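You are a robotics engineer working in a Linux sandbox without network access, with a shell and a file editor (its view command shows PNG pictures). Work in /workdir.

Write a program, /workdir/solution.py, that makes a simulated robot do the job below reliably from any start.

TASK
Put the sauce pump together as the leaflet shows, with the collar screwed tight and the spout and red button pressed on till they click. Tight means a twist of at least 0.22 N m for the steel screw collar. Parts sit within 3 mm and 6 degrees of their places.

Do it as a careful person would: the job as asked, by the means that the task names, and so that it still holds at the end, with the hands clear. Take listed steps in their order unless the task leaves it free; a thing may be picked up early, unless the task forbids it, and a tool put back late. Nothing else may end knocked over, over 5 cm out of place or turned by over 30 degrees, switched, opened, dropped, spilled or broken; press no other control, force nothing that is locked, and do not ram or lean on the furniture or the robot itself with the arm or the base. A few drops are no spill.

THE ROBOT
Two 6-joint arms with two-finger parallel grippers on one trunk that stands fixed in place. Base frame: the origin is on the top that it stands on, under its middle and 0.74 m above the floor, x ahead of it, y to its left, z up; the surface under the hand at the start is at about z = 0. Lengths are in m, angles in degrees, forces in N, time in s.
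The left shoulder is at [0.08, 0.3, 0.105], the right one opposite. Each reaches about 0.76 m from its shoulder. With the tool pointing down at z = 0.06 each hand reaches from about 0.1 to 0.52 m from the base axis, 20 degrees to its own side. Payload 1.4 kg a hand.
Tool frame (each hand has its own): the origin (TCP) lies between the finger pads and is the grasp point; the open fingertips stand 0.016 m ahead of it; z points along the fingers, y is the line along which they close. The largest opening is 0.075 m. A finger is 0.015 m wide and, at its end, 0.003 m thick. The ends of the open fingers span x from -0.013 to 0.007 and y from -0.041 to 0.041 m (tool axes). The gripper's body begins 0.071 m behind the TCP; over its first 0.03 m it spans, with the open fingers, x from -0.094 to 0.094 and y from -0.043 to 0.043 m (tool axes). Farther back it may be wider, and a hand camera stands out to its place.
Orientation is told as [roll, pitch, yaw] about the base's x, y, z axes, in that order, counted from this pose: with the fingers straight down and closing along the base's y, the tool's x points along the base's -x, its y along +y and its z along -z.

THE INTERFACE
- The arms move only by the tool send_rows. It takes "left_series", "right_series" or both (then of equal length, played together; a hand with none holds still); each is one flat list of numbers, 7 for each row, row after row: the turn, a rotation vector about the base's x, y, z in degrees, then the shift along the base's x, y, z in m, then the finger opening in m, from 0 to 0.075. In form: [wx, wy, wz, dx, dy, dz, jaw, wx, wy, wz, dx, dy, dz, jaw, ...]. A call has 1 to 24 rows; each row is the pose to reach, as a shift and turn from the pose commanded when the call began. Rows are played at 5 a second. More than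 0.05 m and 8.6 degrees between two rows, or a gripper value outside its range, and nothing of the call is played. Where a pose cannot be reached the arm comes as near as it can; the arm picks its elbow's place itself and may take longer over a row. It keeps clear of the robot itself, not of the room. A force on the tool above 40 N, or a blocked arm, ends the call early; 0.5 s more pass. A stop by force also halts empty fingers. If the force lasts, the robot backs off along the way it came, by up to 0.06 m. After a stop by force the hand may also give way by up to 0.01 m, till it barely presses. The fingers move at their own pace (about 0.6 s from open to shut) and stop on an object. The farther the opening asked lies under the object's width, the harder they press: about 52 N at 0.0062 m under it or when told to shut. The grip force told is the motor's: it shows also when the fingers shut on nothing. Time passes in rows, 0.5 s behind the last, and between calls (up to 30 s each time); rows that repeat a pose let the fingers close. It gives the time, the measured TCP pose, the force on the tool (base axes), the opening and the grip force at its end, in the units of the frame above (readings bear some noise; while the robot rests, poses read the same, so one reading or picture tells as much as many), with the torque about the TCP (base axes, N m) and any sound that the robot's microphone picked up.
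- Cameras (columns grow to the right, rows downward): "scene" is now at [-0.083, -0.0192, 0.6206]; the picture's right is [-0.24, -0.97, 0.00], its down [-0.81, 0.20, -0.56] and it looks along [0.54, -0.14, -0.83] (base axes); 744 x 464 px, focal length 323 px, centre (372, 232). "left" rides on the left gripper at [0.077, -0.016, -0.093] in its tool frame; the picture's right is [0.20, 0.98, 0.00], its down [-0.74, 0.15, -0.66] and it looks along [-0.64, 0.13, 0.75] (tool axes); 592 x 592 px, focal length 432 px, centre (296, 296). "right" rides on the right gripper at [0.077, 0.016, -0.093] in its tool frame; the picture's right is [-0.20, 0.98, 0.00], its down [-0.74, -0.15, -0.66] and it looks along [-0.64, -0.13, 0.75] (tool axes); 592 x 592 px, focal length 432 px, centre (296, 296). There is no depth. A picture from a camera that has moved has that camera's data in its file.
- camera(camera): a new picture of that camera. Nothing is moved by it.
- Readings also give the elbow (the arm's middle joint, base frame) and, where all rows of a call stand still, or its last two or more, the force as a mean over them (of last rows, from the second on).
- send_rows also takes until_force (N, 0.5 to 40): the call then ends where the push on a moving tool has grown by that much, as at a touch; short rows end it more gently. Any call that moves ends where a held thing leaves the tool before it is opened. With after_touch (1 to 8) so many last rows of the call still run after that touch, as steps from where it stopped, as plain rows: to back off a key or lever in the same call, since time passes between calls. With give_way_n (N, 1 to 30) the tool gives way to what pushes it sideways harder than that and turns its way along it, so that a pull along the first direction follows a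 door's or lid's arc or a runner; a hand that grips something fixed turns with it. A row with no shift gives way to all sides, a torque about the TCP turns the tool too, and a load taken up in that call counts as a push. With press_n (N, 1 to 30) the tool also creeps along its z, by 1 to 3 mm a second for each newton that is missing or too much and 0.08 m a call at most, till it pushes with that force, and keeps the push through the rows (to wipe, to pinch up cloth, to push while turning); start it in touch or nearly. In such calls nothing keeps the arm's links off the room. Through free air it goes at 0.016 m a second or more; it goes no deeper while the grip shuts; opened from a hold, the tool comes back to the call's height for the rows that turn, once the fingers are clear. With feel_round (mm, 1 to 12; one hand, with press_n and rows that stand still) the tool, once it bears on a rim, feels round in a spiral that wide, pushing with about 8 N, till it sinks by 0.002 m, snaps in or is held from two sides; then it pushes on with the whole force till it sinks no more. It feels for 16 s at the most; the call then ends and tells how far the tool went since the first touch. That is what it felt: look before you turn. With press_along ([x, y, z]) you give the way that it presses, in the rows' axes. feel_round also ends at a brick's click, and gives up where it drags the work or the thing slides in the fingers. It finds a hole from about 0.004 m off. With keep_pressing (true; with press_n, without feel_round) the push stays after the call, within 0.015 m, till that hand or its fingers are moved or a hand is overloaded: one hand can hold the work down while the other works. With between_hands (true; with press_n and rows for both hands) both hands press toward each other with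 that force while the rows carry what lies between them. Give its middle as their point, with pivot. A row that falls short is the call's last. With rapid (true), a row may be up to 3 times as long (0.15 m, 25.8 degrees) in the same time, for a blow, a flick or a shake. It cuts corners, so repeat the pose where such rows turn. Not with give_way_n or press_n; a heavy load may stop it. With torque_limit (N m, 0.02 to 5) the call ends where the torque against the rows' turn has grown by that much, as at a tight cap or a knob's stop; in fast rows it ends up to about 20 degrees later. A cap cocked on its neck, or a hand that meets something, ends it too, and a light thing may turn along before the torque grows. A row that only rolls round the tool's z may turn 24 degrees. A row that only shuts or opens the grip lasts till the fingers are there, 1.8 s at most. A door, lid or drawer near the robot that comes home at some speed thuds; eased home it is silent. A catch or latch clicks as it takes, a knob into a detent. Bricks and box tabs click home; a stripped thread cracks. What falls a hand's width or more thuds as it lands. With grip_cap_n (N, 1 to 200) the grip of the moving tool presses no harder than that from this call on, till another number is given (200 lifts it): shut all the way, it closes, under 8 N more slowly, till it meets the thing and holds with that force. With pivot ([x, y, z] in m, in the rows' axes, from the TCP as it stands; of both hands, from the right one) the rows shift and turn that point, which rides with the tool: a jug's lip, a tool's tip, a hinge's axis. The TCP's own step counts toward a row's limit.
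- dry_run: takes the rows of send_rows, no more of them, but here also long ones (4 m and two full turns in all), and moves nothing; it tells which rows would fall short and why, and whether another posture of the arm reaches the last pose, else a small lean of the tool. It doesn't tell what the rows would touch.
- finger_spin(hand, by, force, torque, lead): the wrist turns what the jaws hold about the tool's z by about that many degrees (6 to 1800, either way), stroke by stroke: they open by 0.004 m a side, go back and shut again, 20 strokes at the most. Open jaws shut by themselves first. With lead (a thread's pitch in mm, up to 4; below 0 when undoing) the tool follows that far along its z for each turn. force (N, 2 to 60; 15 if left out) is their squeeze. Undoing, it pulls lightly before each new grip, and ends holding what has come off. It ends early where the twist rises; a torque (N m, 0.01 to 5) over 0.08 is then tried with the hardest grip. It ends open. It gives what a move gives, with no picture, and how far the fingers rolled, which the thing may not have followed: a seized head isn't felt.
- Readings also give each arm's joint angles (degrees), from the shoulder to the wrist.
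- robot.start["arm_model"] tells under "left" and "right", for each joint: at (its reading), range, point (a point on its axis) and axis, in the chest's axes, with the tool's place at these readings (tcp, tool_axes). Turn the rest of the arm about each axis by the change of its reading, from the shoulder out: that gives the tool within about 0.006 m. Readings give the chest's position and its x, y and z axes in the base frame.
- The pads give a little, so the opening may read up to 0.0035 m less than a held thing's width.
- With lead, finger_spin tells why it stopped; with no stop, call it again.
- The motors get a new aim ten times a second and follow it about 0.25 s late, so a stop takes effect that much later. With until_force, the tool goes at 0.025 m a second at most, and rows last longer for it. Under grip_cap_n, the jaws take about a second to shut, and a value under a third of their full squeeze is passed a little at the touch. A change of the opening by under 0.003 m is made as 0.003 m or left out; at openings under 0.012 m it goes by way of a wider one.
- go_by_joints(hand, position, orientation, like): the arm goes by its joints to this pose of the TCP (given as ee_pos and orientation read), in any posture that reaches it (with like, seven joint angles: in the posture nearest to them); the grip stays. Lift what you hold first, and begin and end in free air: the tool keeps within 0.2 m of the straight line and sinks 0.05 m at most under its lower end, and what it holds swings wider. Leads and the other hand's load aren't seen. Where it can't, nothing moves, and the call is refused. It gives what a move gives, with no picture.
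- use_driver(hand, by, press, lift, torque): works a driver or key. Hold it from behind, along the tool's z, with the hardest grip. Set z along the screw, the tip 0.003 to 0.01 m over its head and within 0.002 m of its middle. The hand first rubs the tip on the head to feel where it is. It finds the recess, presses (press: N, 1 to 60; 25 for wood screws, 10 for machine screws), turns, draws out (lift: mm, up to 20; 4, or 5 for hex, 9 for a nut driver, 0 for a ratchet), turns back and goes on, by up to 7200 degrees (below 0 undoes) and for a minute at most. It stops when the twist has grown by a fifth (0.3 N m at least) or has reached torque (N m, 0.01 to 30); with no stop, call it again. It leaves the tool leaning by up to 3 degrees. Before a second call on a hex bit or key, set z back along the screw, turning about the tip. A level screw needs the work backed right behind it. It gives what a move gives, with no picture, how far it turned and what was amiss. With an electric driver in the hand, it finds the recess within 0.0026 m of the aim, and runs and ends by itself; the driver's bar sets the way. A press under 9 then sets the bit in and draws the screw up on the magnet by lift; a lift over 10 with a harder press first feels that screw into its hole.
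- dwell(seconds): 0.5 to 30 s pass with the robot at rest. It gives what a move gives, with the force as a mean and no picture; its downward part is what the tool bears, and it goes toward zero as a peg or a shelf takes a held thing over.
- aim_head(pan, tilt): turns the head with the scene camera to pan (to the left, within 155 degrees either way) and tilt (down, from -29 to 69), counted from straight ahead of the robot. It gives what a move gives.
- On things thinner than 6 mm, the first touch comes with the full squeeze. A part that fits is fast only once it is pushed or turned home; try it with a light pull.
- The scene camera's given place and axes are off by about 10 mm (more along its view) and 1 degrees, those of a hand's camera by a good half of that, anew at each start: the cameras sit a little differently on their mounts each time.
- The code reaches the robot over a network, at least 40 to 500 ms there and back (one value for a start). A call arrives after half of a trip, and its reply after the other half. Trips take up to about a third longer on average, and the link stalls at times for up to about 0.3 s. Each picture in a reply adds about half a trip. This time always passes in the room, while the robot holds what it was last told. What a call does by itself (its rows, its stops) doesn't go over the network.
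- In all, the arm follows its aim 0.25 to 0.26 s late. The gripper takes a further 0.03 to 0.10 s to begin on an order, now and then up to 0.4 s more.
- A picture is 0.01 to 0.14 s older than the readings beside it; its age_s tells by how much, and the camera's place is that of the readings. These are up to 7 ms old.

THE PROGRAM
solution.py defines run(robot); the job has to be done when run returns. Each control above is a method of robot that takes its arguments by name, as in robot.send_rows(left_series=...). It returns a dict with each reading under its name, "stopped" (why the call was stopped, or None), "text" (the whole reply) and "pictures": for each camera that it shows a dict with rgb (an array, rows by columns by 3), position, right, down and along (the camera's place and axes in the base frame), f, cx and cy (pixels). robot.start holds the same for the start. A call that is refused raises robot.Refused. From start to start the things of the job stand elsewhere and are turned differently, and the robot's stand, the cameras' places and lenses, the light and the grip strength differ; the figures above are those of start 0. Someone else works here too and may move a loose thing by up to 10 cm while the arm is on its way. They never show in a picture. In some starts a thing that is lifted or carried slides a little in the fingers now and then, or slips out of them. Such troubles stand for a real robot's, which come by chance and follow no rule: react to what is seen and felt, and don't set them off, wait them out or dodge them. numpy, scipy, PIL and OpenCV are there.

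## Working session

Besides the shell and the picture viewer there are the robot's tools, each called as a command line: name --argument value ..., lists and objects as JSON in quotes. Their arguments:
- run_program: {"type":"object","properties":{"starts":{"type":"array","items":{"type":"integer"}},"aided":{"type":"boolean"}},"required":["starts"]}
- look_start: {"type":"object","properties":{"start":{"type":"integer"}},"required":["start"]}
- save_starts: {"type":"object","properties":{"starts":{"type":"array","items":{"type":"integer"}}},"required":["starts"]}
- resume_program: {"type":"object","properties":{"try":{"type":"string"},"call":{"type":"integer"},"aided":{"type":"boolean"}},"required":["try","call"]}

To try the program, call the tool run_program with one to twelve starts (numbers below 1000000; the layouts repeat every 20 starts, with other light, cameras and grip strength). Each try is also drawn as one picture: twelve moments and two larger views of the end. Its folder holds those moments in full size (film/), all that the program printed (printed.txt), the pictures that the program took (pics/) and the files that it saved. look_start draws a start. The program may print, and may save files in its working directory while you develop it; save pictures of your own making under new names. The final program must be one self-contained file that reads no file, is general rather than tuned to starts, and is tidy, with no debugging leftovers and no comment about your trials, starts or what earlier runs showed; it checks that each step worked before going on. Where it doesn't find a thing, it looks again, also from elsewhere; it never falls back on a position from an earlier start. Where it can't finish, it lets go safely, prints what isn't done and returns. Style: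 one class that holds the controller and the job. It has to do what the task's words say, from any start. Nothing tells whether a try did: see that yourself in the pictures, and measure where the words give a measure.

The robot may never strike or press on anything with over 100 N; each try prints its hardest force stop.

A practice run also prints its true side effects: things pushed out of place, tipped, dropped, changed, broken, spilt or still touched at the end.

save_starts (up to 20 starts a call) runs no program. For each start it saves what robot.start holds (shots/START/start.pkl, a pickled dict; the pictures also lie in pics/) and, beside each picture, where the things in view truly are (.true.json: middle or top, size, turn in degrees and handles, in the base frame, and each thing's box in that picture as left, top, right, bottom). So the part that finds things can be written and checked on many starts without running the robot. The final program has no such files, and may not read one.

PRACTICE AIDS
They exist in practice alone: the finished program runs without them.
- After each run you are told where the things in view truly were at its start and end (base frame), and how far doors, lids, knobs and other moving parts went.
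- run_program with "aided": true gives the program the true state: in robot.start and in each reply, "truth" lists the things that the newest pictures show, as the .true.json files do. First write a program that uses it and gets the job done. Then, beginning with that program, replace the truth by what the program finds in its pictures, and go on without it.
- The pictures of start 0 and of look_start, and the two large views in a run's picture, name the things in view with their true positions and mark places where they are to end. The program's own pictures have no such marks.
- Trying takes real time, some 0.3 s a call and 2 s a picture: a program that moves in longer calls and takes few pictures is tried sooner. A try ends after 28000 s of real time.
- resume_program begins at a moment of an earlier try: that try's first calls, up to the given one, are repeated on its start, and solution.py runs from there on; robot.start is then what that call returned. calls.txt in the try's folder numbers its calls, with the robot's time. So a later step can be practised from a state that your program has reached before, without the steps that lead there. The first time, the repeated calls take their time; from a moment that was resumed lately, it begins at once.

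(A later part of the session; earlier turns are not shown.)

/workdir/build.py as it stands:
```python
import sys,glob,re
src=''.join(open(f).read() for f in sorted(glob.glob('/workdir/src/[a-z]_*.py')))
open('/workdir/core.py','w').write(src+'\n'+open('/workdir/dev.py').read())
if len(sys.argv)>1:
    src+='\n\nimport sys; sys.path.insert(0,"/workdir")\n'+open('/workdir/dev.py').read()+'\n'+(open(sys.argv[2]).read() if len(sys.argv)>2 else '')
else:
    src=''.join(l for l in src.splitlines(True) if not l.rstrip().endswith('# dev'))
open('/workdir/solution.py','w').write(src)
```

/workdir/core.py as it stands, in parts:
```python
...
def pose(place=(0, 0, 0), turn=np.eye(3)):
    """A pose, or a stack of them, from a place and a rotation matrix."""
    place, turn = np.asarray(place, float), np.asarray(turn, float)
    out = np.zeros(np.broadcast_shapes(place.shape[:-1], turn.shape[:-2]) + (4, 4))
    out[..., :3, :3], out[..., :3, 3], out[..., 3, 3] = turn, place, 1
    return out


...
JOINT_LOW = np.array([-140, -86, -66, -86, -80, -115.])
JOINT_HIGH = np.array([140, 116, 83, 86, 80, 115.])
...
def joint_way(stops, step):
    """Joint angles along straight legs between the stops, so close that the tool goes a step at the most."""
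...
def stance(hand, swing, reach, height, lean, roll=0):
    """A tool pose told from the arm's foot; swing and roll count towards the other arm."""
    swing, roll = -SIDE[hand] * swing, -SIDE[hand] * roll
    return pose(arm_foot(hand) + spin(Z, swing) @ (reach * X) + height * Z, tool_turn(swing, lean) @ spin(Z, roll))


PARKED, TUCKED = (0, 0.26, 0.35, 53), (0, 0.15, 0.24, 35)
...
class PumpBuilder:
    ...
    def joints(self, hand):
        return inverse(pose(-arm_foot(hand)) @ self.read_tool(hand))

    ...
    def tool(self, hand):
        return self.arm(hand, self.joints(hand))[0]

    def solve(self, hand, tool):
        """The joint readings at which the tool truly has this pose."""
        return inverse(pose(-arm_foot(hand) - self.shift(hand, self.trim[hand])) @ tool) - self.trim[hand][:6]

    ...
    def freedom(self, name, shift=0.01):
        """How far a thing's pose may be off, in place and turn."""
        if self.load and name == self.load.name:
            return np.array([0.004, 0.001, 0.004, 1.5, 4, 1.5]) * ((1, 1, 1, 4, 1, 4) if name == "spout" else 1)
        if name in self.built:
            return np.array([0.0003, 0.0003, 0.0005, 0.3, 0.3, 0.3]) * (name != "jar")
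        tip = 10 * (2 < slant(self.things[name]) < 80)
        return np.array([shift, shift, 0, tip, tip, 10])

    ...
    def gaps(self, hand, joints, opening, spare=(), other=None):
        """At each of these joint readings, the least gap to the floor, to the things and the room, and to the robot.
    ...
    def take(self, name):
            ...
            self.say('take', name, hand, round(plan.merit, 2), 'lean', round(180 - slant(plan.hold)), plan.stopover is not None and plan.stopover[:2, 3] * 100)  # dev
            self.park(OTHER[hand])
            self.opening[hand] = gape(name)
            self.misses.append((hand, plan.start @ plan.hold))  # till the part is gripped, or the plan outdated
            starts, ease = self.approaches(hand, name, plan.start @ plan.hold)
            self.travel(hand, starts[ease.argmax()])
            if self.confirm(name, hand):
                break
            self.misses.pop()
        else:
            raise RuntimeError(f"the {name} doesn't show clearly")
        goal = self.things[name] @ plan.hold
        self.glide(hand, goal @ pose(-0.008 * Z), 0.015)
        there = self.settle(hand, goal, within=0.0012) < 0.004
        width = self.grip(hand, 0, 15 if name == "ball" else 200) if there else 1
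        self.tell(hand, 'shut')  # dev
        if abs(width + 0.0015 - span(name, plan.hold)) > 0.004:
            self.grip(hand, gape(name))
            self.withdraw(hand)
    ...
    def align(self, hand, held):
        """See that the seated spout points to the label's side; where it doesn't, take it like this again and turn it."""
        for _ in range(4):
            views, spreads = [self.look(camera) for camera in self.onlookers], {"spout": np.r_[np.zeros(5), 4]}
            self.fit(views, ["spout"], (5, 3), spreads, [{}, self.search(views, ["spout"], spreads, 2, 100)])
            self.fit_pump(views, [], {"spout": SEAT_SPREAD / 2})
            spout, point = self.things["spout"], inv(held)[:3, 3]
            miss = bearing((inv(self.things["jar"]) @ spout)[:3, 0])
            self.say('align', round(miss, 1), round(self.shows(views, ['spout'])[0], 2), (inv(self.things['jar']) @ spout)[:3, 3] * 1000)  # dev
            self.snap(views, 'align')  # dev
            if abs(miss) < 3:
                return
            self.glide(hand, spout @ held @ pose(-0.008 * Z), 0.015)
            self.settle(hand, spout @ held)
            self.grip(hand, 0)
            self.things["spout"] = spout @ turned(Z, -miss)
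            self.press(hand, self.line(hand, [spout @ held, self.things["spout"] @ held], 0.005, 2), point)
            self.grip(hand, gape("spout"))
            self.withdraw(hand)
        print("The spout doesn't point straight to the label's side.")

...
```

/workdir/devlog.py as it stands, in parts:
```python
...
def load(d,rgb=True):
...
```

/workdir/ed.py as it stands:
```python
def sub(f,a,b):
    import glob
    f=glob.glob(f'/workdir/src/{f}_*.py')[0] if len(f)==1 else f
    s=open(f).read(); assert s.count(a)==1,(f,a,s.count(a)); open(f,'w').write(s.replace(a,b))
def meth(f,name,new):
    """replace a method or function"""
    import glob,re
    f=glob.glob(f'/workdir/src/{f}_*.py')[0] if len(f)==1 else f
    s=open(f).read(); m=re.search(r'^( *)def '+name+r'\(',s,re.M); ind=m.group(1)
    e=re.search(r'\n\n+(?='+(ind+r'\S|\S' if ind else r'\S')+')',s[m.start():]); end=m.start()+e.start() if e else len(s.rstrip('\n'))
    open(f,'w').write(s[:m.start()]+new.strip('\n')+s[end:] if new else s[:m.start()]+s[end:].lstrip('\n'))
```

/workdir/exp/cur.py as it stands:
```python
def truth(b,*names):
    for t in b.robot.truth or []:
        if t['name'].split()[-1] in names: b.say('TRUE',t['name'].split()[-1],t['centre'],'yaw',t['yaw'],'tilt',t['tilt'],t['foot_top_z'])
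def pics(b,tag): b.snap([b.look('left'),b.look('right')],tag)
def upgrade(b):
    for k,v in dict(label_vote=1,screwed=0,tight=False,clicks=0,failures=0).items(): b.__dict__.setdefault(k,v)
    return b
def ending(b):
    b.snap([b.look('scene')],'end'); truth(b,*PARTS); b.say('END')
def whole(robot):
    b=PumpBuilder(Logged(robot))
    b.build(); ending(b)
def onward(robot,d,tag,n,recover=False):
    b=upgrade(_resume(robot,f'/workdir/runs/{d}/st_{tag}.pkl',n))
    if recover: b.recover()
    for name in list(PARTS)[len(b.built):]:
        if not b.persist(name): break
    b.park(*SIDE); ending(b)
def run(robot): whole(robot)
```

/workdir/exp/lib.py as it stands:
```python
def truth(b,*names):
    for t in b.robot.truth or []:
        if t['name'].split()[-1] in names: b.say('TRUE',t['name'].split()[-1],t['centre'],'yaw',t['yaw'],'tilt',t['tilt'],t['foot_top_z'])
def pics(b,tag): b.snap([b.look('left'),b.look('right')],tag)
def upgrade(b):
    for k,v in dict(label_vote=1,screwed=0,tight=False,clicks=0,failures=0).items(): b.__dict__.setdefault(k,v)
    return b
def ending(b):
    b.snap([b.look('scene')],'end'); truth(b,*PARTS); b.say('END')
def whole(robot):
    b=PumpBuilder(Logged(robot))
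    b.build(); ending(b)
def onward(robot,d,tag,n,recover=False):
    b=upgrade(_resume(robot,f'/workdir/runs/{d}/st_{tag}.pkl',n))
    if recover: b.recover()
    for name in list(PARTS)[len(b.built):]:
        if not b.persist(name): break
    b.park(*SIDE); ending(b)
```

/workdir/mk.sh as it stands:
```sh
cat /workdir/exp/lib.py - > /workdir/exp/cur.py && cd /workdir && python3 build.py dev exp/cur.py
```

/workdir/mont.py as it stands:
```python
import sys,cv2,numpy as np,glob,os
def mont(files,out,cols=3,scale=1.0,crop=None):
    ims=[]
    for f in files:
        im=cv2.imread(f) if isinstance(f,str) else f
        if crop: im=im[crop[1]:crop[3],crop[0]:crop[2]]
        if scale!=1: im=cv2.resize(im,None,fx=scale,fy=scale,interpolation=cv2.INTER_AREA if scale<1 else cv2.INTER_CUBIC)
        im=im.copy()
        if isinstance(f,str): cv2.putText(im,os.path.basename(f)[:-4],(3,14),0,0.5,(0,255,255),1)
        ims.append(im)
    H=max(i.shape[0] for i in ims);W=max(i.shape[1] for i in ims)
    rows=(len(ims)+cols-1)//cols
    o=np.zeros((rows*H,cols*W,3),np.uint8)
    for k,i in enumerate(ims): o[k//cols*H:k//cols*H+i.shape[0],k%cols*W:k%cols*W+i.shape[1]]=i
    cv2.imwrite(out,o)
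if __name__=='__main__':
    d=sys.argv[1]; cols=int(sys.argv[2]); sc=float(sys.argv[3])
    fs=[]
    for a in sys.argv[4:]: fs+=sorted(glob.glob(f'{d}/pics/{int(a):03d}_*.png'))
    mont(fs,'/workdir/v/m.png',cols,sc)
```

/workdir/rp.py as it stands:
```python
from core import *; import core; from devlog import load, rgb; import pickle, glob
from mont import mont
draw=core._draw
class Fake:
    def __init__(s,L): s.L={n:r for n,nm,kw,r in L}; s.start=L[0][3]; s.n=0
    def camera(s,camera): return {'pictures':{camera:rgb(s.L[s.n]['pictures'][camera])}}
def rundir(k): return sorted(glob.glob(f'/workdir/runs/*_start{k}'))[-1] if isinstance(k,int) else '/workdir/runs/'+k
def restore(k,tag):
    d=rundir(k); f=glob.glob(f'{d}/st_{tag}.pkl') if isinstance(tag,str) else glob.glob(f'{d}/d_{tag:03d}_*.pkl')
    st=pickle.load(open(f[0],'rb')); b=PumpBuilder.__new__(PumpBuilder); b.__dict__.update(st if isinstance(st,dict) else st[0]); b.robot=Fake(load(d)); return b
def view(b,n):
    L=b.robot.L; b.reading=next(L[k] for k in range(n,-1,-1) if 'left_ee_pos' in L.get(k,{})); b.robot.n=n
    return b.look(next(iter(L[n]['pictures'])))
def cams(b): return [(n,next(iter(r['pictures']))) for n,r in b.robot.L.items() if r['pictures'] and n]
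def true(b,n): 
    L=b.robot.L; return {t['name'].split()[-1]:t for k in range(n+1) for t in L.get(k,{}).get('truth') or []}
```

View /workdir/v/m.png

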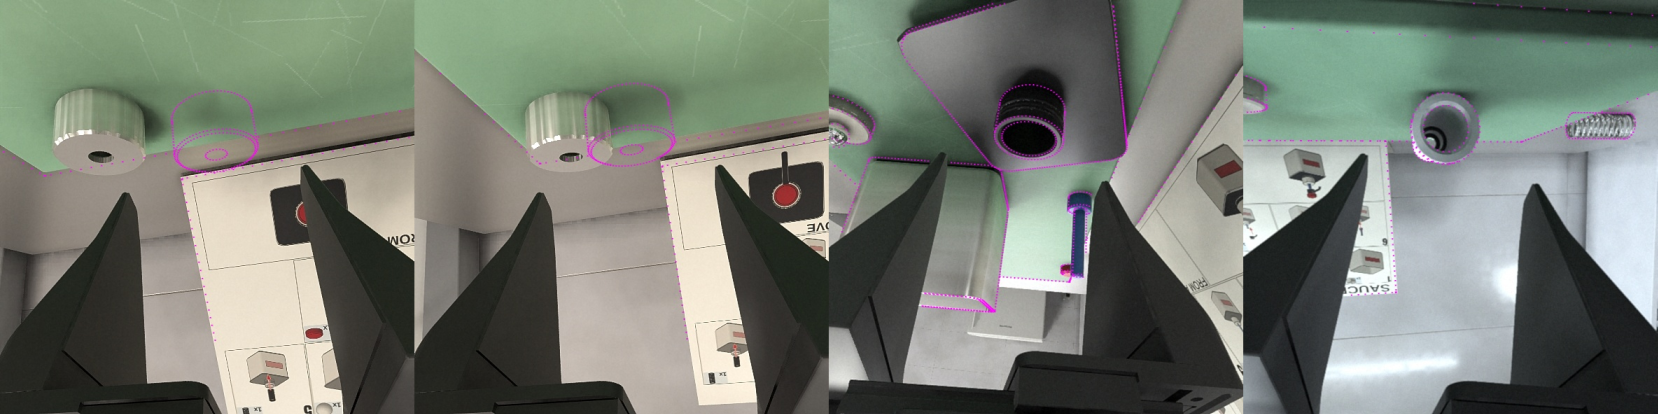

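```bash
cd /workdir && export OMP_NUM_THREADS=1 OPENBLAS_NUM_THREADS=1 && cat > t2.py <<'E'
from ed import *
sub('g','''                break
            self.misses.pop()
''','''                break
            if name in self.things:
                self.misses.pop()
''')
sub('d','''            return np.array([0.0003, 0.0003, 0.0005, 0.3, 0.3, 0.3]) * (name != "jar")''','''            return np.array([0.0003, 0.0003, 0.0005, 0.3, 0.3, 1.5 if name == "lid" else 0.3]) * (name != "jar")''')
sub('h','''            if abs(miss) < 3:''','''            if abs(miss) < 2.5:''')
E
python3 t2.py; cp -r src src_037; sh mk.sh <<'E'
def run(robot): whole(robot)
E
```

```text
(no output)
```

run_program --starts '[127,102,105,109,110,111,112,113,114,115,118]' --aided true

```text
start 127: the program ran to its end; ended at 1254 s after 712 calls; force stops 0; side effects: none; picture: runs/038_start127/film.png
truly, at the start (base frame, m): steel pump jar middle [0.179, -0.092, 0.068], turned -175.0 degrees; black pump lid middle [0.358, 0.046, 0.029], turned -84.0 degrees; white pump barrel middle [0.328, 0.166, 0.065], turned -55.0 degrees; steel valve ball middle [0.215, 0.04, 0.03], turned -90.0 degrees; steel spring middle [0.458, 0.155, 0.011], turned -90.0 degrees; blue piston middle [0.46, -0.069, 0.031], turned -128.0 degrees; steel screw collar middle [0.303, -0.437, 0.025], turned 20.0 degrees; red push button middle [0.152, -0.214, 0.016], turned 140.0 degrees; green prep board middle [0.29, -0.11, 0.006], turned -90.0 degrees; sauce pump leaflet middle [0.567, -0.1, 0.133], turned -93.0 degrees; ball rest middle [0.215, 0.04, 0.018], turned -90.0 degrees
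truly, at the end (base frame, m): steel pump jar middle [0.289, -0.111, 0.068], turned 115.0 degrees; black pump lid middle [0.289, -0.111, 0.133], turned -66.0 degrees; blue piston middle [0.289, -0.111, 0.17], turned 92.0 degrees; steel screw collar middle [0.289, -0.111, 0.15], turned 34.0 degrees; black pump spout middle [0.317, -0.098, 0.213], turned 114.0 degrees; red push button middle [0.289, -0.111, 0.23], turned 170.0 degrees; green prep board middle [0.29, -0.11, 0.006], turned -90.0 degrees; sauce pump leaflet middle [0.567, -0.1, 0.133], turned -93.0 degrees; ball rest middle [0.216, 0.04, 0.018], turned -90.0 degrees
Trouble with the spring: the spring slipped out of the left hand
Trouble with the collar: the collar is stuck above its place
Trouble with the collar: the collar is stuck above its place
Trouble with the collar: the collar slipped out of the right hand
The pump is put together.

start 102: the program ran to its end; ended at 700 s after 405 calls; force stops 1, the hardest at 41 N; side effects: none; picture: runs/038_start102/film.png
truly, at the start (base frame, m): steel pump jar middle [0.284, 0.116, 0.068], turned -153.0 degrees; black pump lid middle [0.415, 0.298, 0.029], turned 88.0 degrees; white pump barrel middle [0.323, 0.252, 0.065], turned -106.0 degrees; steel valve ball middle [0.267, 0.256, 0.03], turned -90.0 degrees; steel spring middle [0.426, 0.459, 0.04], turned 127.0 degrees; blue piston middle [0.427, 0.097, 0.052], turned -20.0 degrees; steel screw collar middle [0.371, -0.197, 0.025], turned 61.0 degrees; black pump spout middle [0.286, -0.16, 0.029], turned 165.0 degrees; red push button middle [0.467, -0.18, 0.02], turned -108.0 degrees; ball rest middle [0.267, 0.256, 0.018], turned -90.0 degrees; green prep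 board middle [0.342, 0.106, 0.006], turned -90.0 degrees; sauce pump leaflet middle [0.608, 0.101, 0.133], turned -94.0 degrees
truly, at the end (base frame, m): steel pump jar middle [0.283, 0.117, 0.068], turned -156.0 degrees; black pump lid middle [0.283, 0.117, 0.133], turned 22.0 degrees; blue piston middle [0.283, 0.117, 0.17], turned 0.0 degrees; steel screw collar middle [0.283, 0.117, 0.15], turned 101.0 degrees; black pump spout middle [0.271, 0.146, 0.213], turned -158.0 degrees; red push button middle [0.283, 0.117, 0.23], turned -46.0 degrees; ball rest middle [0.267, 0.257, 0.018], turned -90.0 degrees; green prep board middle [0.343, 0.106, 0.006], turned -90.0 degrees; sauce pump leaflet middle [0.608, 0.101, 0.133], turned -94.0 degrees
Trouble with the lid: the left hand missed the lid
The pump is put together.

start 105: the program ran to its end; ended at 759 s after 412 calls; force stops 0; side effects: none; picture: runs/038_start105/film.png
truly, at the start (base frame, m): steel pump jar middle [0.221, 0.039, 0.068], turned -96.0 degrees; black pump lid middle [0.406, 0.172, 0.029], turned -164.0 degrees; white pump barrel middle [0.366, 0.373, 0.065], turned -64.0 degrees; steel valve ball middle [0.259, 0.154, 0.03], turned -88.0 degrees; steel spring middle [0.426, 0.357, 0.04], turned 96.0 degrees; blue piston middle [0.51, -0.152, 0.034], turned 26.0 degrees; steel screw collar middle [0.366, -0.238, 0.025], turned 167.0 degrees; black pump spout middle [0.236, -0.255, 0.029], turned 116.0 degrees; red push button middle [0.227, -0.113, 0.02], turned 99.0 degrees; ball rest middle [0.259, 0.154, 0.018], turned -88.0 degrees; green prep board middle [0.338, 0.006, 0.006], turned -88.0 degrees; sauce pump leaflet middle [0.611, -0.045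, 0.133], turned -90.0 degrees
truly, at the end (base frame, m): steel pump jar middle [0.288, 0.057, 0.068], turned -8.0 degrees; black pump lid middle [0.288, 0.057, 0.133], turned 170.0 degrees; blue piston middle [0.288, 0.057, 0.17], turned 65.0 degrees; steel screw collar middle [0.288, 0.057, 0.15], turned -156.0 degrees; black pump spout middle [0.283, 0.027, 0.213], turned -10.0 degrees; red push button middle [0.288, 0.057, 0.23], turned 139.0 degrees; ball rest middle [0.259, 0.154, 0.018], turned -88.0 degrees
The pump is put together.

start 109: the program ran to its end; ended at 1017 s after 593 calls; force stops 0; side effects: none; picture: runs/038_start109/film.png
truly, at the start (base frame, m): steel pump jar middle [0.279, -0.129, 0.068], turned -155.0 degrees; black pump lid middle [0.401, 0.158, 0.029], turned 158.0 degrees; white pump barrel middle [0.452, 0.285, 0.065], turned 146.0 degrees; steel valve ball middle [0.265, 0.14, 0.03], turned -90.0 degrees; steel spring middle [0.177, 0.192, 0.011], turned 87.0 degrees; blue piston middle [0.465, 0.058, 0.052], turned -103.0 degrees; steel screw collar middle [0.196, 0.008, 0.021], turned 141.0 degrees; black pump spout middle [0.231, -0.341, 0.029], turned -11.0 degrees; red push button middle [0.345, -0.282, 0.02], turned 166.0 degrees; ball rest middle [0.265, 0.14, 0.018], turned -90.0 degrees; green prep board middle [0.34, -0.01, 0.006], turned -90.0 degrees; sauce pump leaflet middle [0.604, -0.022, 0.133], turned -92.0 degrees
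truly, at the end (base frame, m): steel pump jar middle [0.279, -0.127, 0.068], turned -159.0 degrees; black pump lid middle [0.279, -0.127, 0.133], turned 19.0 degrees; blue piston middle [0.279, -0.127, 0.17], turned 128.0 degrees; steel screw collar middle [0.279, -0.127, 0.15], turned -156.0 degrees; black pump spout middle [0.269, -0.098, 0.213], turned -161.0 degrees; red push button middle [0.279, -0.127, 0.23], turned -154.0 degrees; ball rest middle [0.265, 0.141, 0.018], turned -90.0 degrees; green prep board middle [0.34, -0.01, 0.006], turned -90.0 degrees
Trouble with the barrel: the barrel doesn't show over the pump
Trouble with the spring: the spring slipped out of the left hand
Trouble with the spring: the spring won't go into its place
Trouble with the piston: the piston slipped out of the left hand
The pump is put together.

start 110: the program ran to its end; ended at 813 s after 399 calls; force stops 0; side effects: none; picture: runs/038_start110/film.png
truly, at the start (base frame, m): steel pump jar middle [0.31, -0.01, 0.068], turned -90.0 degrees; black pump lid middle [0.424, 0.192, 0.029], turned -107.0 degrees; white pump barrel middle [0.448, 0.306, 0.065], turned 61.0 degrees; steel valve ball middle [0.265, 0.14, 0.03], turned -90.0 degrees; steel spring middle [0.214, 0.07, 0.04], turned 158.0 degrees; blue piston middle [0.455, 0.041, 0.052], turned 158.0 degrees; steel screw collar middle [0.375, -0.233, 0.025], turned 19.0 degrees; black pump spout middle [0.319, -0.377, 0.029], turned -26.0 degrees; red push button middle [0.224, -0.137, 0.02], turned -34.0 degrees; ball rest middle [0.265, 0.14, 0.018], turned -90.0 degrees; green prep board middle [0.34, -0.01, 0.006], turned -90.0 degrees; sauce pump leaflet middle [0.61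, -0.01, 0.133], turned -90.0 degrees
truly, at the end (base frame, m): steel pump jar middle [0.31, -0.01, 0.068], turned -90.0 degrees; black pump lid middle [0.309, -0.01, 0.133], turned -92.0 degrees; blue piston middle [0.309, -0.011, 0.17], turned 135.0 degrees; steel screw collar middle [0.309, -0.01, 0.15], turned 56.0 degrees; black pump spout middle [0.278, -0.01, 0.213], turned -92.0 degrees; red push button middle [0.309, -0.011, 0.23], turned -66.0 degrees; ball rest middle [0.265, 0.141, 0.017], turned -89.0 degrees
The pump is put together.

start 111: the program ran to its end; ended at 975 s after 501 calls; force stops 0; side effects: pump button is still touched; picture: runs/038_start111/film.png
truly, at the start (base frame, m): steel pump jar middle [0.215, -0.038, 0.068], turned 101.0 degrees; black pump lid middle [0.39, -0.072, 0.029], turned 95.0 degrees; white pump barrel middle [0.349, 0.162, 0.065], turned 38.0 degrees; steel valve ball middle [0.261, 0.07, 0.03], turned -90.0 degrees; steel spring middle [0.401, 0.259, 0.04], turned -178.0 degrees; blue piston middle [0.449, -0.232, 0.052], turned 69.0 degrees; steel screw collar middle [0.464, -0.353, 0.025], turned 59.0 degrees; black pump spout middle [0.325, -0.419, 0.029], turned 71.0 degrees; red push button middle [0.222, -0.304, 0.02], turned -112.0 degrees; green prep board middle [0.336, -0.08, 0.006], turned -90.0 degrees; ball rest middle [0.261, 0.07, 0.018], turned -90.0 degrees; sauce pump leaflet middle [0.609, -0.065, 0.133], turned -88.0 degrees
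truly, at the end (base frame, m): steel pump jar middle [0.348, 0.05, 0.068], turned -6.0 degrees; black pump lid middle [0.348, 0.05, 0.133], turned 172.0 degrees; steel screw collar middle [0.348, 0.05, 0.15], turned 86.0 degrees; black pump spout middle [0.343, 0.02, 0.213], turned -8.0 degrees; red push button middle [0.219, -0.299, 0.036], turned -111.0 degrees; green prep board middle [0.336, -0.08, 0.006], turned -90.0 degrees; ball rest middle [0.261, 0.07, 0.017], turned -91.0 degrees
Trouble with the barrel: the barrel slipped out of the left hand
Trouble with the collar: the right hand missed the collar
Trouble with the collar: the right hand missed the collar
Trouble with the collar: the right hand missed the collar
Trouble with the collar: the right hand missed the collar
Trouble with the collar: the right hand missed the collar
Trouble with the collar: the right hand missed the collar
Trouble with the collar: the right hand missed the collar
Trouble with the button: the left hand finds no free way
Trouble with the button: the left hand finds no free way
Trouble with the button: the left hand finds no free way
Trouble with the button: the left hand finds no free way
Trouble with the button: the left hand finds no free way
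Trouble with the button: the left hand finds no free way
Trouble with the button: the left hand finds no free way
Trouble with the button: the left hand finds no free way
Trouble with getting clear: the left hand finds no free way
Not done: button

start 112: the program ran to its end; ended at 861 s after 452 calls; force stops 0; side effects: none; picture: runs/038_start112/film.png
truly, at the start (base frame, m): steel pump jar middle [0.219, -0.047, 0.068], turned -162.0 degrees; black pump lid middle [0.393, 0.083, 0.029], turned -87.0 degrees; white pump barrel middle [0.343, 0.293, 0.065], turned -53.0 degrees; steel valve ball middle [0.213, 0.076, 0.03], turned -88.0 degrees; steel spring middle [0.258, 0.157, 0.04], turned -154.0 degrees; blue piston middle [0.395, -0.014, 0.052], turned -44.0 degrees; steel screw collar middle [0.322, -0.369, 0.025], turned 108.0 degrees; red push button middle [0.422, -0.328, 0.02], turned -53.0 degrees; green prep board middle [0.293, -0.071, 0.006], turned -88.0 degrees; sauce pump leaflet middle [0.56, -0.06, 0.133], turned -90.0 degrees; ball rest middle [0.213, 0.076, 0.018], turned -88.0 degrees
truly, at the end (base frame, m): steel pump jar middle [0.219, -0.047, 0.068], turned -163.0 degrees; black pump lid middle [0.219, -0.047, 0.133], turned -165.0 degrees; blue piston middle [0.219, -0.047, 0.17], turned -41.0 degrees; steel screw collar middle [0.219, -0.047, 0.15], turned 151.0 degrees; black pump spout middle [0.211, -0.017, 0.213], turned -166.0 degrees; red push button middle [0.219, -0.047, 0.23], turned 1.0 degrees; ball rest middle [0.212, 0.077, 0.017], turned -88.0 degrees; green prep board middle [0.293, -0.071, 0.006], turned -88.0 degrees; sauce pump leaflet middle [0.56, -0.06, 0.133], turned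 -90.0 degrees
The pump is put together.

start 113: the program ran to its end; ended at 772 s after 445 calls; force stops 0; side effects: none; picture: runs/038_start113/film.png
truly, at the start (base frame, m): steel pump jar middle [0.211, 0.011, 0.068], turned 109.0 degrees; black pump lid middle [0.396, -0.132, 0.029], turned -164.0 degrees; white pump barrel middle [0.491, 0.274, 0.048], turned 168.0 degrees; steel valve ball middle [0.251, 0.123, 0.03], turned -87.0 degrees; steel spring middle [0.351, 0.321, 0.04], turned 126.0 degrees; blue piston middle [0.376, 0.047, 0.052], turned -37.0 degrees; steel screw collar middle [0.447, -0.299, 0.025], turned -25.0 degrees; black pump spout middle [0.313, -0.284, 0.029], turned -167.0 degrees; red push button middle [0.244, -0.144, 0.02], turned 30.0 degrees; ball rest middle [0.251, 0.123, 0.018], turned -87.0 degrees; sauce pump leaflet middle [0.601, 0.081, 0.133], turned -88.0 degrees; green prep board middle [0.332, -0.023, 0.006], turned -87.0 degrees
truly, at the end (base frame, m): steel pump jar middle [0.28, 0.002, 0.068], turned -1.0 degrees; black pump lid middle [0.28, 0.002, 0.133], turned 177.0 degrees; blue piston middle [0.28, 0.002, 0.17], turned -5.0 degrees; steel screw collar middle [0.28, 0.002, 0.15], turned 31.0 degrees; black pump spout middle [0.278, -0.029, 0.213], turned -4.0 degrees; red push button middle [0.28, 0.002, 0.23], turned 76.0 degrees; ball rest middle [0.251, 0.124, 0.018], turned -87.0 degrees; sauce pump leaflet middle [0.601, 0.081, 0.133], turned -88.0 degrees; green prep board middle [0.332, -0.023, 0.006], turned -87.0 degrees
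The pump is put together.

start 114: the program ran to its end; ended at 765 s after 443 calls; force stops 0; side effects: none; picture: runs/038_start114/film.png
truly, at the start (base frame, m): steel pump jar middle [0.223, -0.048, 0.068], turned -89.0 degrees; black pump lid middle [0.345, 0.122, 0.029], turned -89.0 degrees; white pump barrel middle [0.287, 0.227, 0.065], turned -168.0 degrees; steel valve ball middle [0.225, 0.104, 0.03], turned -89.0 degrees; steel spring middle [0.22, 0.164, 0.04], turned 73.0 degrees; blue piston middle [0.329, -0.241, 0.052], turned -111.0 degrees; steel screw collar middle [0.381, -0.312, 0.025], turned -135.0 degrees; black pump spout middle [0.185, -0.338, 0.029], turned -130.0 degrees; red push button middle [0.191, -0.152, 0.02], turned -68.0 degrees; ball rest middle [0.225, 0.104, 0.018], turned -89.0 degrees; green prep board middle [0.304, -0.045, 0.006], turned -89.0 degrees; sauce pump leaflet middle [0.559, 0.024, 0.133], turned -89.0 degrees
truly, at the end (base frame, m): steel pump jar middle [0.222, -0.049, 0.068], turned -92.0 degrees; black pump lid middle [0.222, -0.048, 0.133], turned -94.0 degrees; blue piston middle [0.222, -0.048, 0.17], turned -76.0 degrees; steel screw collar middle [0.222, -0.048, 0.15], turned -100.0 degrees; black pump spout middle [0.191, -0.046, 0.213], turned -94.0 degrees; red push button middle [0.222, -0.048, 0.23], turned -109.0 degrees; ball rest middle [0.225, 0.104, 0.018], turned -89.0 degrees; green prep board middle [0.304, -0.045, 0.006], turned -89.0 degrees; sauce pump leaflet middle [0.559, 0.024, 0.133], turned -89.0 degrees
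The pump is put together.

start 115: the program ran to its end; ended at 2059 s after 1020 calls; force stops 0; side effects: none; picture: runs/038_start115/film.png
truly, at the start (base frame, m): steel pump jar middle [0.249, -0.023, 0.068], turned -16.0 degrees; black pump lid middle [0.358, 0.223, 0.029], turned 179.0 degrees; white pump barrel middle [0.347, 0.392, 0.065], turned -145.0 degrees; steel valve ball middle [0.255, 0.194, 0.03], turned -87.0 degrees; steel spring middle [0.444, 0.396, 0.04], turned 49.0 degrees; blue piston middle [0.404, 0.1, 0.052], turned -31.0 degrees; steel screw collar middle [0.286, -0.149, 0.025], turned -40.0 degrees; black pump spout middle [0.31, -0.241, 0.029], turned -62.0 degrees; red push button middle [0.206, -0.132, 0.016], turned 88.0 degrees; ball rest middle [0.255, 0.194, 0.018], turned -87.0 degrees; green prep board middle [0.336, 0.047, 0.006], turned -87.0 degrees; sauce pump leaflet middle [0.6, 0.036, 0.133], turned -90.0 degrees
truly, at the end (base frame, m): steel pump jar middle [0.241, -0.029, 0.068], turned -32.0 degrees; black pump lid middle [0.241, -0.029, 0.133], turned 146.0 degrees; blue piston middle [0.241, -0.03, 0.17], turned -76.0 degrees; steel screw collar middle [0.241, -0.029, 0.15], turned -80.0 degrees; black pump spout middle [0.357, -0.274, 0.023], turned 15.0 degrees; red push button middle [0.206, -0.132, 0.016], turned 88.0 degrees; ball rest middle [0.255, 0.194, 0.017], turned -87.0 degrees; green prep board middle [0.336, 0.047, 0.006], turned -87.0 degrees
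Trouble with the lid: the lid slipped out of the left hand
Trouble with the collar: the collar slipped out of the right hand
Trouble with the collar: the collar slipped out of the right hand
Trouble with the spout: the spout slipped out of the right hand
Trouble with the spout: the spout can't be found
Trouble with the spout: the spout can't be found
Trouble with the spout: the spout can't be found
Trouble with the spout: the spout can't be found
Trouble with the spout: the spout can't be found
Trouble with the spout: the spout slipped out of the right hand
Trouble with the spout: the spout can't be found
Not done: spout, button

start 118: the program ran to its end; ended at 692 s after 368 calls; force stops 0; side effects: none; picture: runs/038_start118/film.png
truly, at the start (base frame, m): steel pump jar middle [0.324, -0.021, 0.068], turned -100.0 degrees; black pump lid middle [0.431, 0.159, 0.029], turned -100.0 degrees; white pump barrel middle [0.309, 0.207, 0.065], turned -93.0 degrees; steel valve ball middle [0.265, 0.14, 0.03], turned -90.0 degrees; steel spring middle [0.506, 0.257, 0.011], turned -90.0 degrees; blue piston middle [0.34, -0.137, 0.052], turned -138.0 degrees; steel screw collar middle [0.396, -0.291, 0.025], turned -167.0 degrees; black pump spout middle [0.334, -0.251, 0.029], turned 174.0 degrees; red push button middle [0.233, -0.136, 0.02], turned 88.0 degrees; ball rest middle [0.265, 0.14, 0.018], turned -90.0 degrees; green prep board middle [0.34, -0.01, 0.006], turned -90.0 degrees; sauce pump leaflet middle [0.617, 0.016, 0.133], turned -91.0 degrees
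truly, at the end (base frame, m): steel pump jar middle [0.323, -0.021, 0.068], turned -101.0 degrees; black pump lid middle [0.323, -0.021, 0.133], turned -103.0 degrees; blue piston middle [0.323, -0.021, 0.17], turned -158.0 degrees; steel screw collar middle [0.323, -0.021, 0.15], turned -131.0 degrees; black pump spout middle [0.293, -0.015, 0.213], turned -102.0 degrees; red push button middle [0.323, -0.021, 0.23], turned 126.0 degrees; ball rest middle [0.265, 0.14, 0.018], turned -90.0 degrees; green prep board middle [0.34, -0.01, 0.006], turned -90.0 degrees
The pump is put together.
```

```bash
cd /workdir; sed -n '/MARK piston/,$p' runs/038_start111/dev.txt | grep -v "sight\|lower\|idle\|twist\|screw\|MARK" | cut -c1-210| sed 's/  */ /g' | head -24; echo ...;  sed -n '/MARK spout/,$p' runs/038_start111/dev.txt | cut -c1-250| sed 's/  */ /g' | head -14
```

```text
[209 353s] take collar right 0.83 lean 50 False
[213 361s] seen 0.59 [ 0.1 -5.8 2.4] [-0.4 -0.1 -0.1 -0.3 -0. 0.4 -1.5 -0.8 -0.5]
[213 361s] find collar right 100 [ 466.9 -161.4 17.1]
[216 367s] shut tcp [ 474.7 -160.3 36.1] F [-0.7 -0.3 -0.1] T [-1. 0. -1.] w 0.0 g 36 | 
[218 370s] TROUBLE collar the right hand missed the collar
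[220 374s] take collar right 0.44 lean 60 False
[223 378s] seen 0.66 [0.9 7.4 0.3] [-0.5 -0.1 -0.1 -0.2 0.1 0.2 -0.1 -1.2 0.5]
[230 389s] shut tcp [ 473.3 -159.4 40.3] F [2.7 0.4 0.2] T [-3. -2. 1.] w 0.0 g 40 | 
[232 392s] TROUBLE collar the right hand missed the collar
[234 396s] take collar right 0.35 lean 60 False
[237 400s] seen 0.63 [ 1.6 -0.9 -0.2] [-0.7 -0. -0.1 -0.1 -0.1 0.6 -1.6 -0.2 -0.3]
[240 406s] shut tcp [ 475. -152.9 30.5] F [-0.4 0. -0.1] T [ 1. 1. -4.] w 0.0 g 36 | 
[242 410s] TROUBLE collar the right hand missed the collar
[244 414s] take collar right 0.18 lean 60 False
[247 418s] seen 0.61 [-0.3 -3.6 0.9] [-0.5 -0.1 -0.1 -0.3 0.2 0.4 0.2 -0.1 -2.3]
[252 426s] shut tcp [ 475.8 -155. 34.8] F [-1.2 -0.5 0. ] T [1. 0. 0.] w 0.0 g 40 | 
[254 430s] TROUBLE collar the right hand missed the collar
[256 434s] take collar right 0.16 lean 60 False
[259 438s] seen 0.62 [1.8 6.8 0.2] [-0.7 0.1 0.1 0.1 -0.1 0.3 -0.6 -3.1 -2.8]
[262 444s] shut tcp [ 477.2 -156.4 41.5] F [-1.4 -0.3 -0.4] T [ 0. 0. -1.] w 0.0 g 40 | 
[264 448s] TROUBLE collar the right hand missed the collar
[266 451s] take collar right 0.05 lean 55 False
[269 456s] seen 0.66 [2.4 5.2 1.1] [-0.5 0.1 0.1 0.2 -0.2 0.3 -1.9 -3.8 -1.7]
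[275 466s] shut tcp [ 485.1 -144.7 35. ] F [-0.9 -0.2 -0.2] T [-1. 2. -2.] w 0.0 g 37 | 
...
[489 922s] MARK spout wall 2106 cpu 139 mem 524
[489 922s] take button left 0.67 lean 50 False
[493 933s] seen 0.53 [0. 0.2 0. ] [ 0.1 0.2 0.2 0.3 0.2 0.2 0.4 -0.1 -1.3]
[493 933s] find button left 39 [ 222.3 -305.6 12. ]
[499 943s] shut tcp [ 223.1 -297.2 28.8] F [-0.1 0.2 0.5] T [-2. -4. -3.] w 38.3 g 52 | 
[500 945s] MARK noway wall 2138 cpu 143 mem 524
[500 945s] TROUBLE button the left hand finds no free way
[500 945s] MARK trouble_500 wall 2138 cpu 143 mem 524
[500 945s] MARK noway wall 2142 cpu 147 mem 524
[500 945s] TROUBLE button the left hand finds no free way
[500 945s] MARK trouble_500 wall 2142 cpu 147 mem 524
[500 945s] MARK noway wall 2146 cpu 150 mem 524
[500 945s] TROUBLE button the left hand finds no free way
[500 945s] MARK trouble_500 wall 2146 cpu 150 mem 524
```

```bash
cd /workdir && export OMP_NUM_THREADS=1 OPENBLAS_NUM_THREADS=1 && grep "find collar" runs/038_start111/dev.txt | cut -c1-100; python3 build.py; cat > t1.py <<'E'
from rp import *
b=restore('038_start111','noway'); b.reading=b.robot.L[500]; h='left'
print(b.goal[:3,3]*1000,b.tool(h)[:3,3]*1000,b.tool('right')[:3,3]*1000,b.daring)
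ends=np.array([b.joints(h),b.solve(h,b.goal)]); print(ends)
print(b.gaps(h,ends,0,other=b.joints('right')).T*1000)
above = np.clip(b.solve(h, pose(0.12 * Z) @ np.array([b.tool(h), b.goal])), JOINT_LOW, JOINT_HIGH); print(above)
rises = [(b.solve(h, stance(h, *p)) - ends) * (0, 1, 1, 1, 1, 0) for p in (PARKED, TUCKED)]+[np.nan_to_num(above-ends)]
for rise in rises:
  for shares in ((0.5,0),(1,0),(1,1)):
    stops = [*(ends + rise * np.array(shares)[:, None]), ends[1]]
    way = joint_way([ends[0], *stops], 0.012)
    g=b.gaps(h,way,0,other=b.joints('right')); print(shares,g.min(1)*1000,g.argmin(1),len(way))
import cv2
cv2.imwrite('v/m.png',np.hstack([cv2.imread(f'runs/038_start111/{f}') for f in ('d_213_take_collar.jpg',)]+[cv2.resize(cv2.imread(glob.glob('runs/038_start111/d_*_end.jpg')[0]),(950,592))]))
E
python3 t1.py
```

```text
[26 36s] find collar scene 0 False
[26 36s] find collar left 36 [ 464.6 -155.    14.8]
[213 361s] find collar right 100 [ 466.9 -161.4   17.1]
[282 478s] find collar right 0 False
[290 493s] find collar scene 36 [ 464.9 -356.4   12. ]
[320. 300. 350.] [ 218.4 -293.7   47.8] [ 319.8 -297.8  349.1] 0
[[-69.6  50.2 -29.4  23.8 -24.9  16.9]
 [  1.4 -22.7  -9.7  69.4  -2.8  -2.5]]
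[[ 19.4 261.2  19.4]
 [210.5 212.2 136.9]]
[[-69.6   nan   nan   nan -24.9  16.9]
 [  1.4   nan   nan   nan  -2.8  -2.5]]
(0.5, 0) [ 19.4  59.2 -28.8] [ 0 37 10] 77
(1, 0) [ 19.4 114.7 -28.8] [ 0 43 10] 81
(1, 1) [ 19.4 114.7 -28.8] [ 0 43 10] 81
(0.5, 0) [ 19.4  35.8 -14.1] [ 0 40  9] 71
(1, 0) [ 19.4  56.4 -14.1] [ 0 46  9] 86
(1, 1) [ 19.4  56.4 -14.1] [ 0 46  9] 98
(0.5, 0) [ 19.4 -18.5 -11.3] [ 0 32  9] 81
(1, 0) [ 19.4 -18.5 -11.3] [ 0 32  9] 81
(1, 1) [ 19.4 -18.5 -11.3] [ 0 32  9] 81
```

View /workdir/v/m.png

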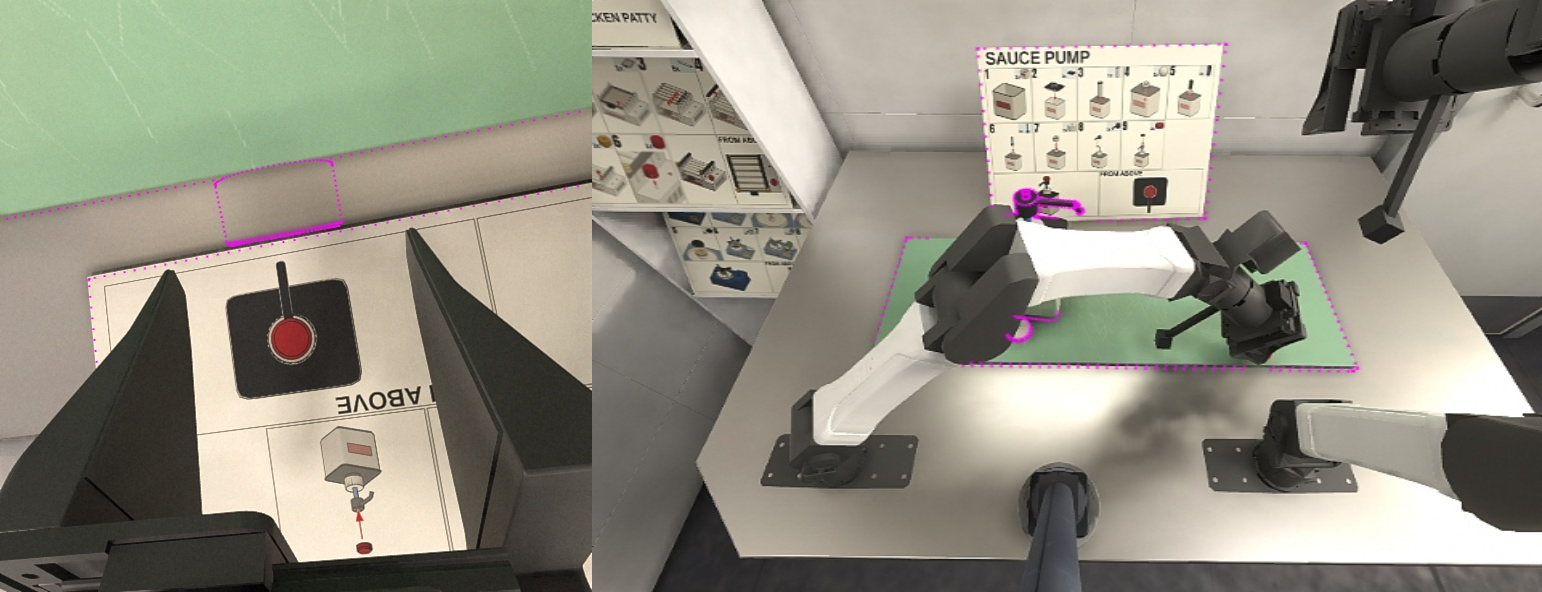

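```bash
cd /workdir && export OMP_NUM_THREADS=1 OPENBLAS_NUM_THREADS=1 && sed -n '/MARK collar/,$p' runs/038_start115/dev.txt | grep -v "find spout [a-z]* 0 \|MARK\|TRUE" | cut -c1-170| sed 's/  */ /g' | head -40; cat > t1.py <<'E'
from rp import *
L=load('runs/038_start115'); last=None
for n,nm,kw,r in L:
    for t in r.get('truth') or []:
        if t['name'].endswith('spout'):
            s=(np.round(t['centre'],2).tolist(),round(t['tilt']/10))
            if s!=last: print(n,t['centre'],t['yaw'],t['tilt'],t['foot_top_z']); last=s
print(t.keys())
E
python3 t1.py
```

```text
[385 778s] take spout right 0.98 lean 35 False
[388 785s] seen 0.87 [-0.3 0.6 0. ] [ 0.1 -0.2 -0.1 -0.2 0.6 0.3 0.5 -0.3 -0.2]
[391 791s] shut tcp [ 335.6 -228.4 31.4] F [ 0.3 -0.1 0.6] T [1. 4. 1.] w 31.0 g 50 | 
[393 794s] TROUBLE spout the spout slipped out of the right hand
[396 797s] find spout scene 11 [ 392.7 -267.4 12. ]
[440 887s] take spout right 0.99 lean 35 False
[443 891s] seen 0.31 [-1. 0.8 0. ] [-0.2 -0. -0. -0.1 -0. 0.1 -0.3 1.2 0.1]
[457 918s] find spout left 2 [394.6 377.5 12. ]
[489 988s] TROUBLE spout the spout can't be found
[491 988s] find spout scene 12 [ 392.8 -267.9 12. ]
[535 1077s] take spout right 0.64 lean 50 False
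[538 1081s] seen 0.29 [-10.6 7.5 0. ] [-0.2 0.1 -0. -0. 0.3 0.3 -0. 1. 1. ]
[552 1112s] find spout left 1 [383.7 396. 12. ]
[584 1181s] TROUBLE spout the spout can't be found
[586 1181s] find spout scene 12 [ 392.8 -267.9 12. ]
[630 1274s] take spout right 0.61 lean 50 False
[633 1278s] seen 0.22 [ 0.6 -4. 0. ] [-0.5 0.1 0.1 -0.1 0.8 0.5 -2.4 3.6 1.6]
[647 1307s] find spout left 1 [377.1 419.3 12. ]
[679 1376s] TROUBLE spout the spout can't be found
[681 1376s] find spout scene 12 [ 392.9 -268. 12. ]
[715 1442s] find spout right 15 [ 388.1 -269.6 12. ]
[725 1468s] take spout right 0.49 lean 5 [ 32.5 -20.3]
[728 1473s] seen 0.35 [-1.5 2.3 0. ] [-0.3 -0. -0.1 -0.1 0.3 0.2 -1.3 1.1 1.6]
[764 1546s] find spout right 1 [ 299.9 -300.1 12. ]
[774 1572s] TROUBLE spout the spout can't be found
[776 1572s] find spout scene 12 [ 392.8 -267.7 12. ]
[820 1665s] take spout right 0.49 lean 5 [ 32.5 -20.3]
[823 1671s] seen 0.35 [-8.5 -0.7 0. ] [-0.5 -0. -0.1 -0.2 0.5 0.4 -1.6 3.3 1.8]
[869 1768s] TROUBLE spout the spout can't be found
[871 1768s] find spout scene 15 [ 387.9 -270.8 12. ]
[883 1790s] find spout left 1 [388.6 397.2 12. ]
[915 1857s] take spout right 0.35 lean 35 [ 32.5 -20.3]
[918 1862s] seen 0.42 [-0.9 0.2 0. ] [-0.2 -0.1 -0.1 -0.1 0.3 0.2 0.9 1.7 -0. ]
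[922 1870s] shut tcp [ 335.8 -285.6 39.1] F [ 0.3 -0.1 -0.1] T [-1. -1. -1.] w 6.8 g 50 | 
[923 1871s] TROUBLE spout the spout slipped out of the right hand
[926 1874s] find spout scene 12 [ 391.9 -264.1 12. ]
[938 1895s] find spout left 3 [370.6 416.8 12. ]
[970 1960s] take spout right 0.35 lean 35 [ 32.5 -20.3]
[973 1965s] seen 0.38 [-3.2 -0.7 0. ] [-0.2 0.1 -0. 0. 0.3 0.3 1.8 1.1 1. ]
[1019 2059s] TROUBLE spout the spout can't be found
0 [0.31, -0.241, 0.029] -62.0 0 [0.012, 0.046]
392 [0.311, -0.241, 0.054] -62.0 0 [0.037, 0.071]
393 [0.358, -0.278, 0.023] 17.0 90 [0.0, 0.046]
923 [0.357, -0.274, 0.023] 15.0 90 [0.0, 0.046]
dict_keys(['name', 'centre', 'size', 'yaw', 'tilt', 'foot_top_z'])
```

```bash
cd /workdir && python3 - <<'E'
import cv2,glob,numpy as np
f=[f'/workdir/runs/038_start115/d_{n}_take_spout.jpg' for n in (443,538,728)]
cv2.imwrite('/workdir/v/m.png',cv2.resize(np.hstack([cv2.imread(x)[:400,60:540] for x in f]),None,fx=1.1,fy=1.1,interpolation=cv2.INTER_AREA))
E
cat > t1.py <<'E'
from rp import *
import re
# all slip-outs: what became of the part
for d in sorted(glob.glob('runs/03[0-8]_*')):
    try: T=open(d+'/dev.txt').read()
    except: continue
    ev=re.findall(r'\[(\d+) \d+s\] TROUBLE (\w+) the (\w+) slipped',T)
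    if not ev: continue
    L=load(d)
    for n,_,name in ev:
        n=int(n); H=[(k,t) for k,nm,kw,r in L for t in r.get('truth') or [] if t['name'].endswith(name)]
        a=[t for k,t in H if k<n][-1:]; c=[t for k,t in H if n<=k<n+6][-1:]
        if a and c: print(d[5:],n,name,a[0]['centre'],'->',c[0]['centre'],'tilt',c[0]['tilt'])
E
OMP_NUM_THREADS=1 python3 t1.py
```

```text
031_start1 210 collar [0.281, -0.26, 0.025] -> [0.279, -0.26, 0.025] tilt 0
031_start5 49 lid [0.403, 0.174, 0.049] -> [0.411, 0.172, 0.029] tilt 0
031_start5 60 lid [0.407, 0.174, 0.048] -> [0.405, 0.188, 0.029] tilt 0
031_start5 235 collar [0.366, -0.237, 0.025] -> [0.364, -0.238, 0.025] tilt 0
034_start3 49 lid [0.359, 0.108, 0.05] -> [0.338, 0.117, 0.029] tilt 0
034_start3 200 collar [0.373, -0.294, 0.025] -> [0.371, -0.293, 0.025] tilt 0
034_start7 63 lid [0.356, 0.043, 0.046] -> [0.4, -0.211, 0.029] tilt 0
034_start7 232 piston [0.312, -0.3, 0.329] -> [0.347, -0.15, 0.022] tilt 95
034_start8 175 ball [0.22, 0.081, 0.031] -> [0.157, -0.619, 0.008] tilt 76
037_start100 162 spring [0.316, 0.165, 0.044] -> [0.366, -0.005, 0.024] tilt 90
037_start108 49 lid [0.333, 0.106, 0.049] -> [0.336, 0.079, 0.029] tilt 0
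038_start109 140 spring [0.176, 0.194, 0.011] -> [0.178, 0.193, 0.012] tilt 90
038_start109 303 piston [0.463, 0.06, 0.071] -> [0.378, 0.041, 0.022] tilt 95
038_start111 96 barrel [0.35, 0.163, 0.065] -> [0.348, 0.164, 0.065] tilt 0
038_start115 34 lid [0.355, 0.222, 0.051] -> [0.386, 0.232, 0.029] tilt 0
038_start115 182 collar [0.286, -0.149, 0.025] -> [0.289, -0.155, 0.025] tilt 0
038_start115 192 collar [0.29, -0.155, 0.025] -> [0.289, -0.156, 0.025] tilt 0
038_start115 393 spout [0.311, -0.241, 0.054] -> [0.358, -0.278, 0.023] tilt 90
038_start115 923 spout [0.358, -0.276, 0.023] -> [0.357, -0.274, 0.023] tilt 90
038_start127 191 spring [0.458, 0.155, 0.033] -> [0.316, 0.16, 0.024] tilt 90
038_start127 403 collar [0.373, -0.351, 0.025] -> [0.37, -0.351, 0.025] tilt 0
```

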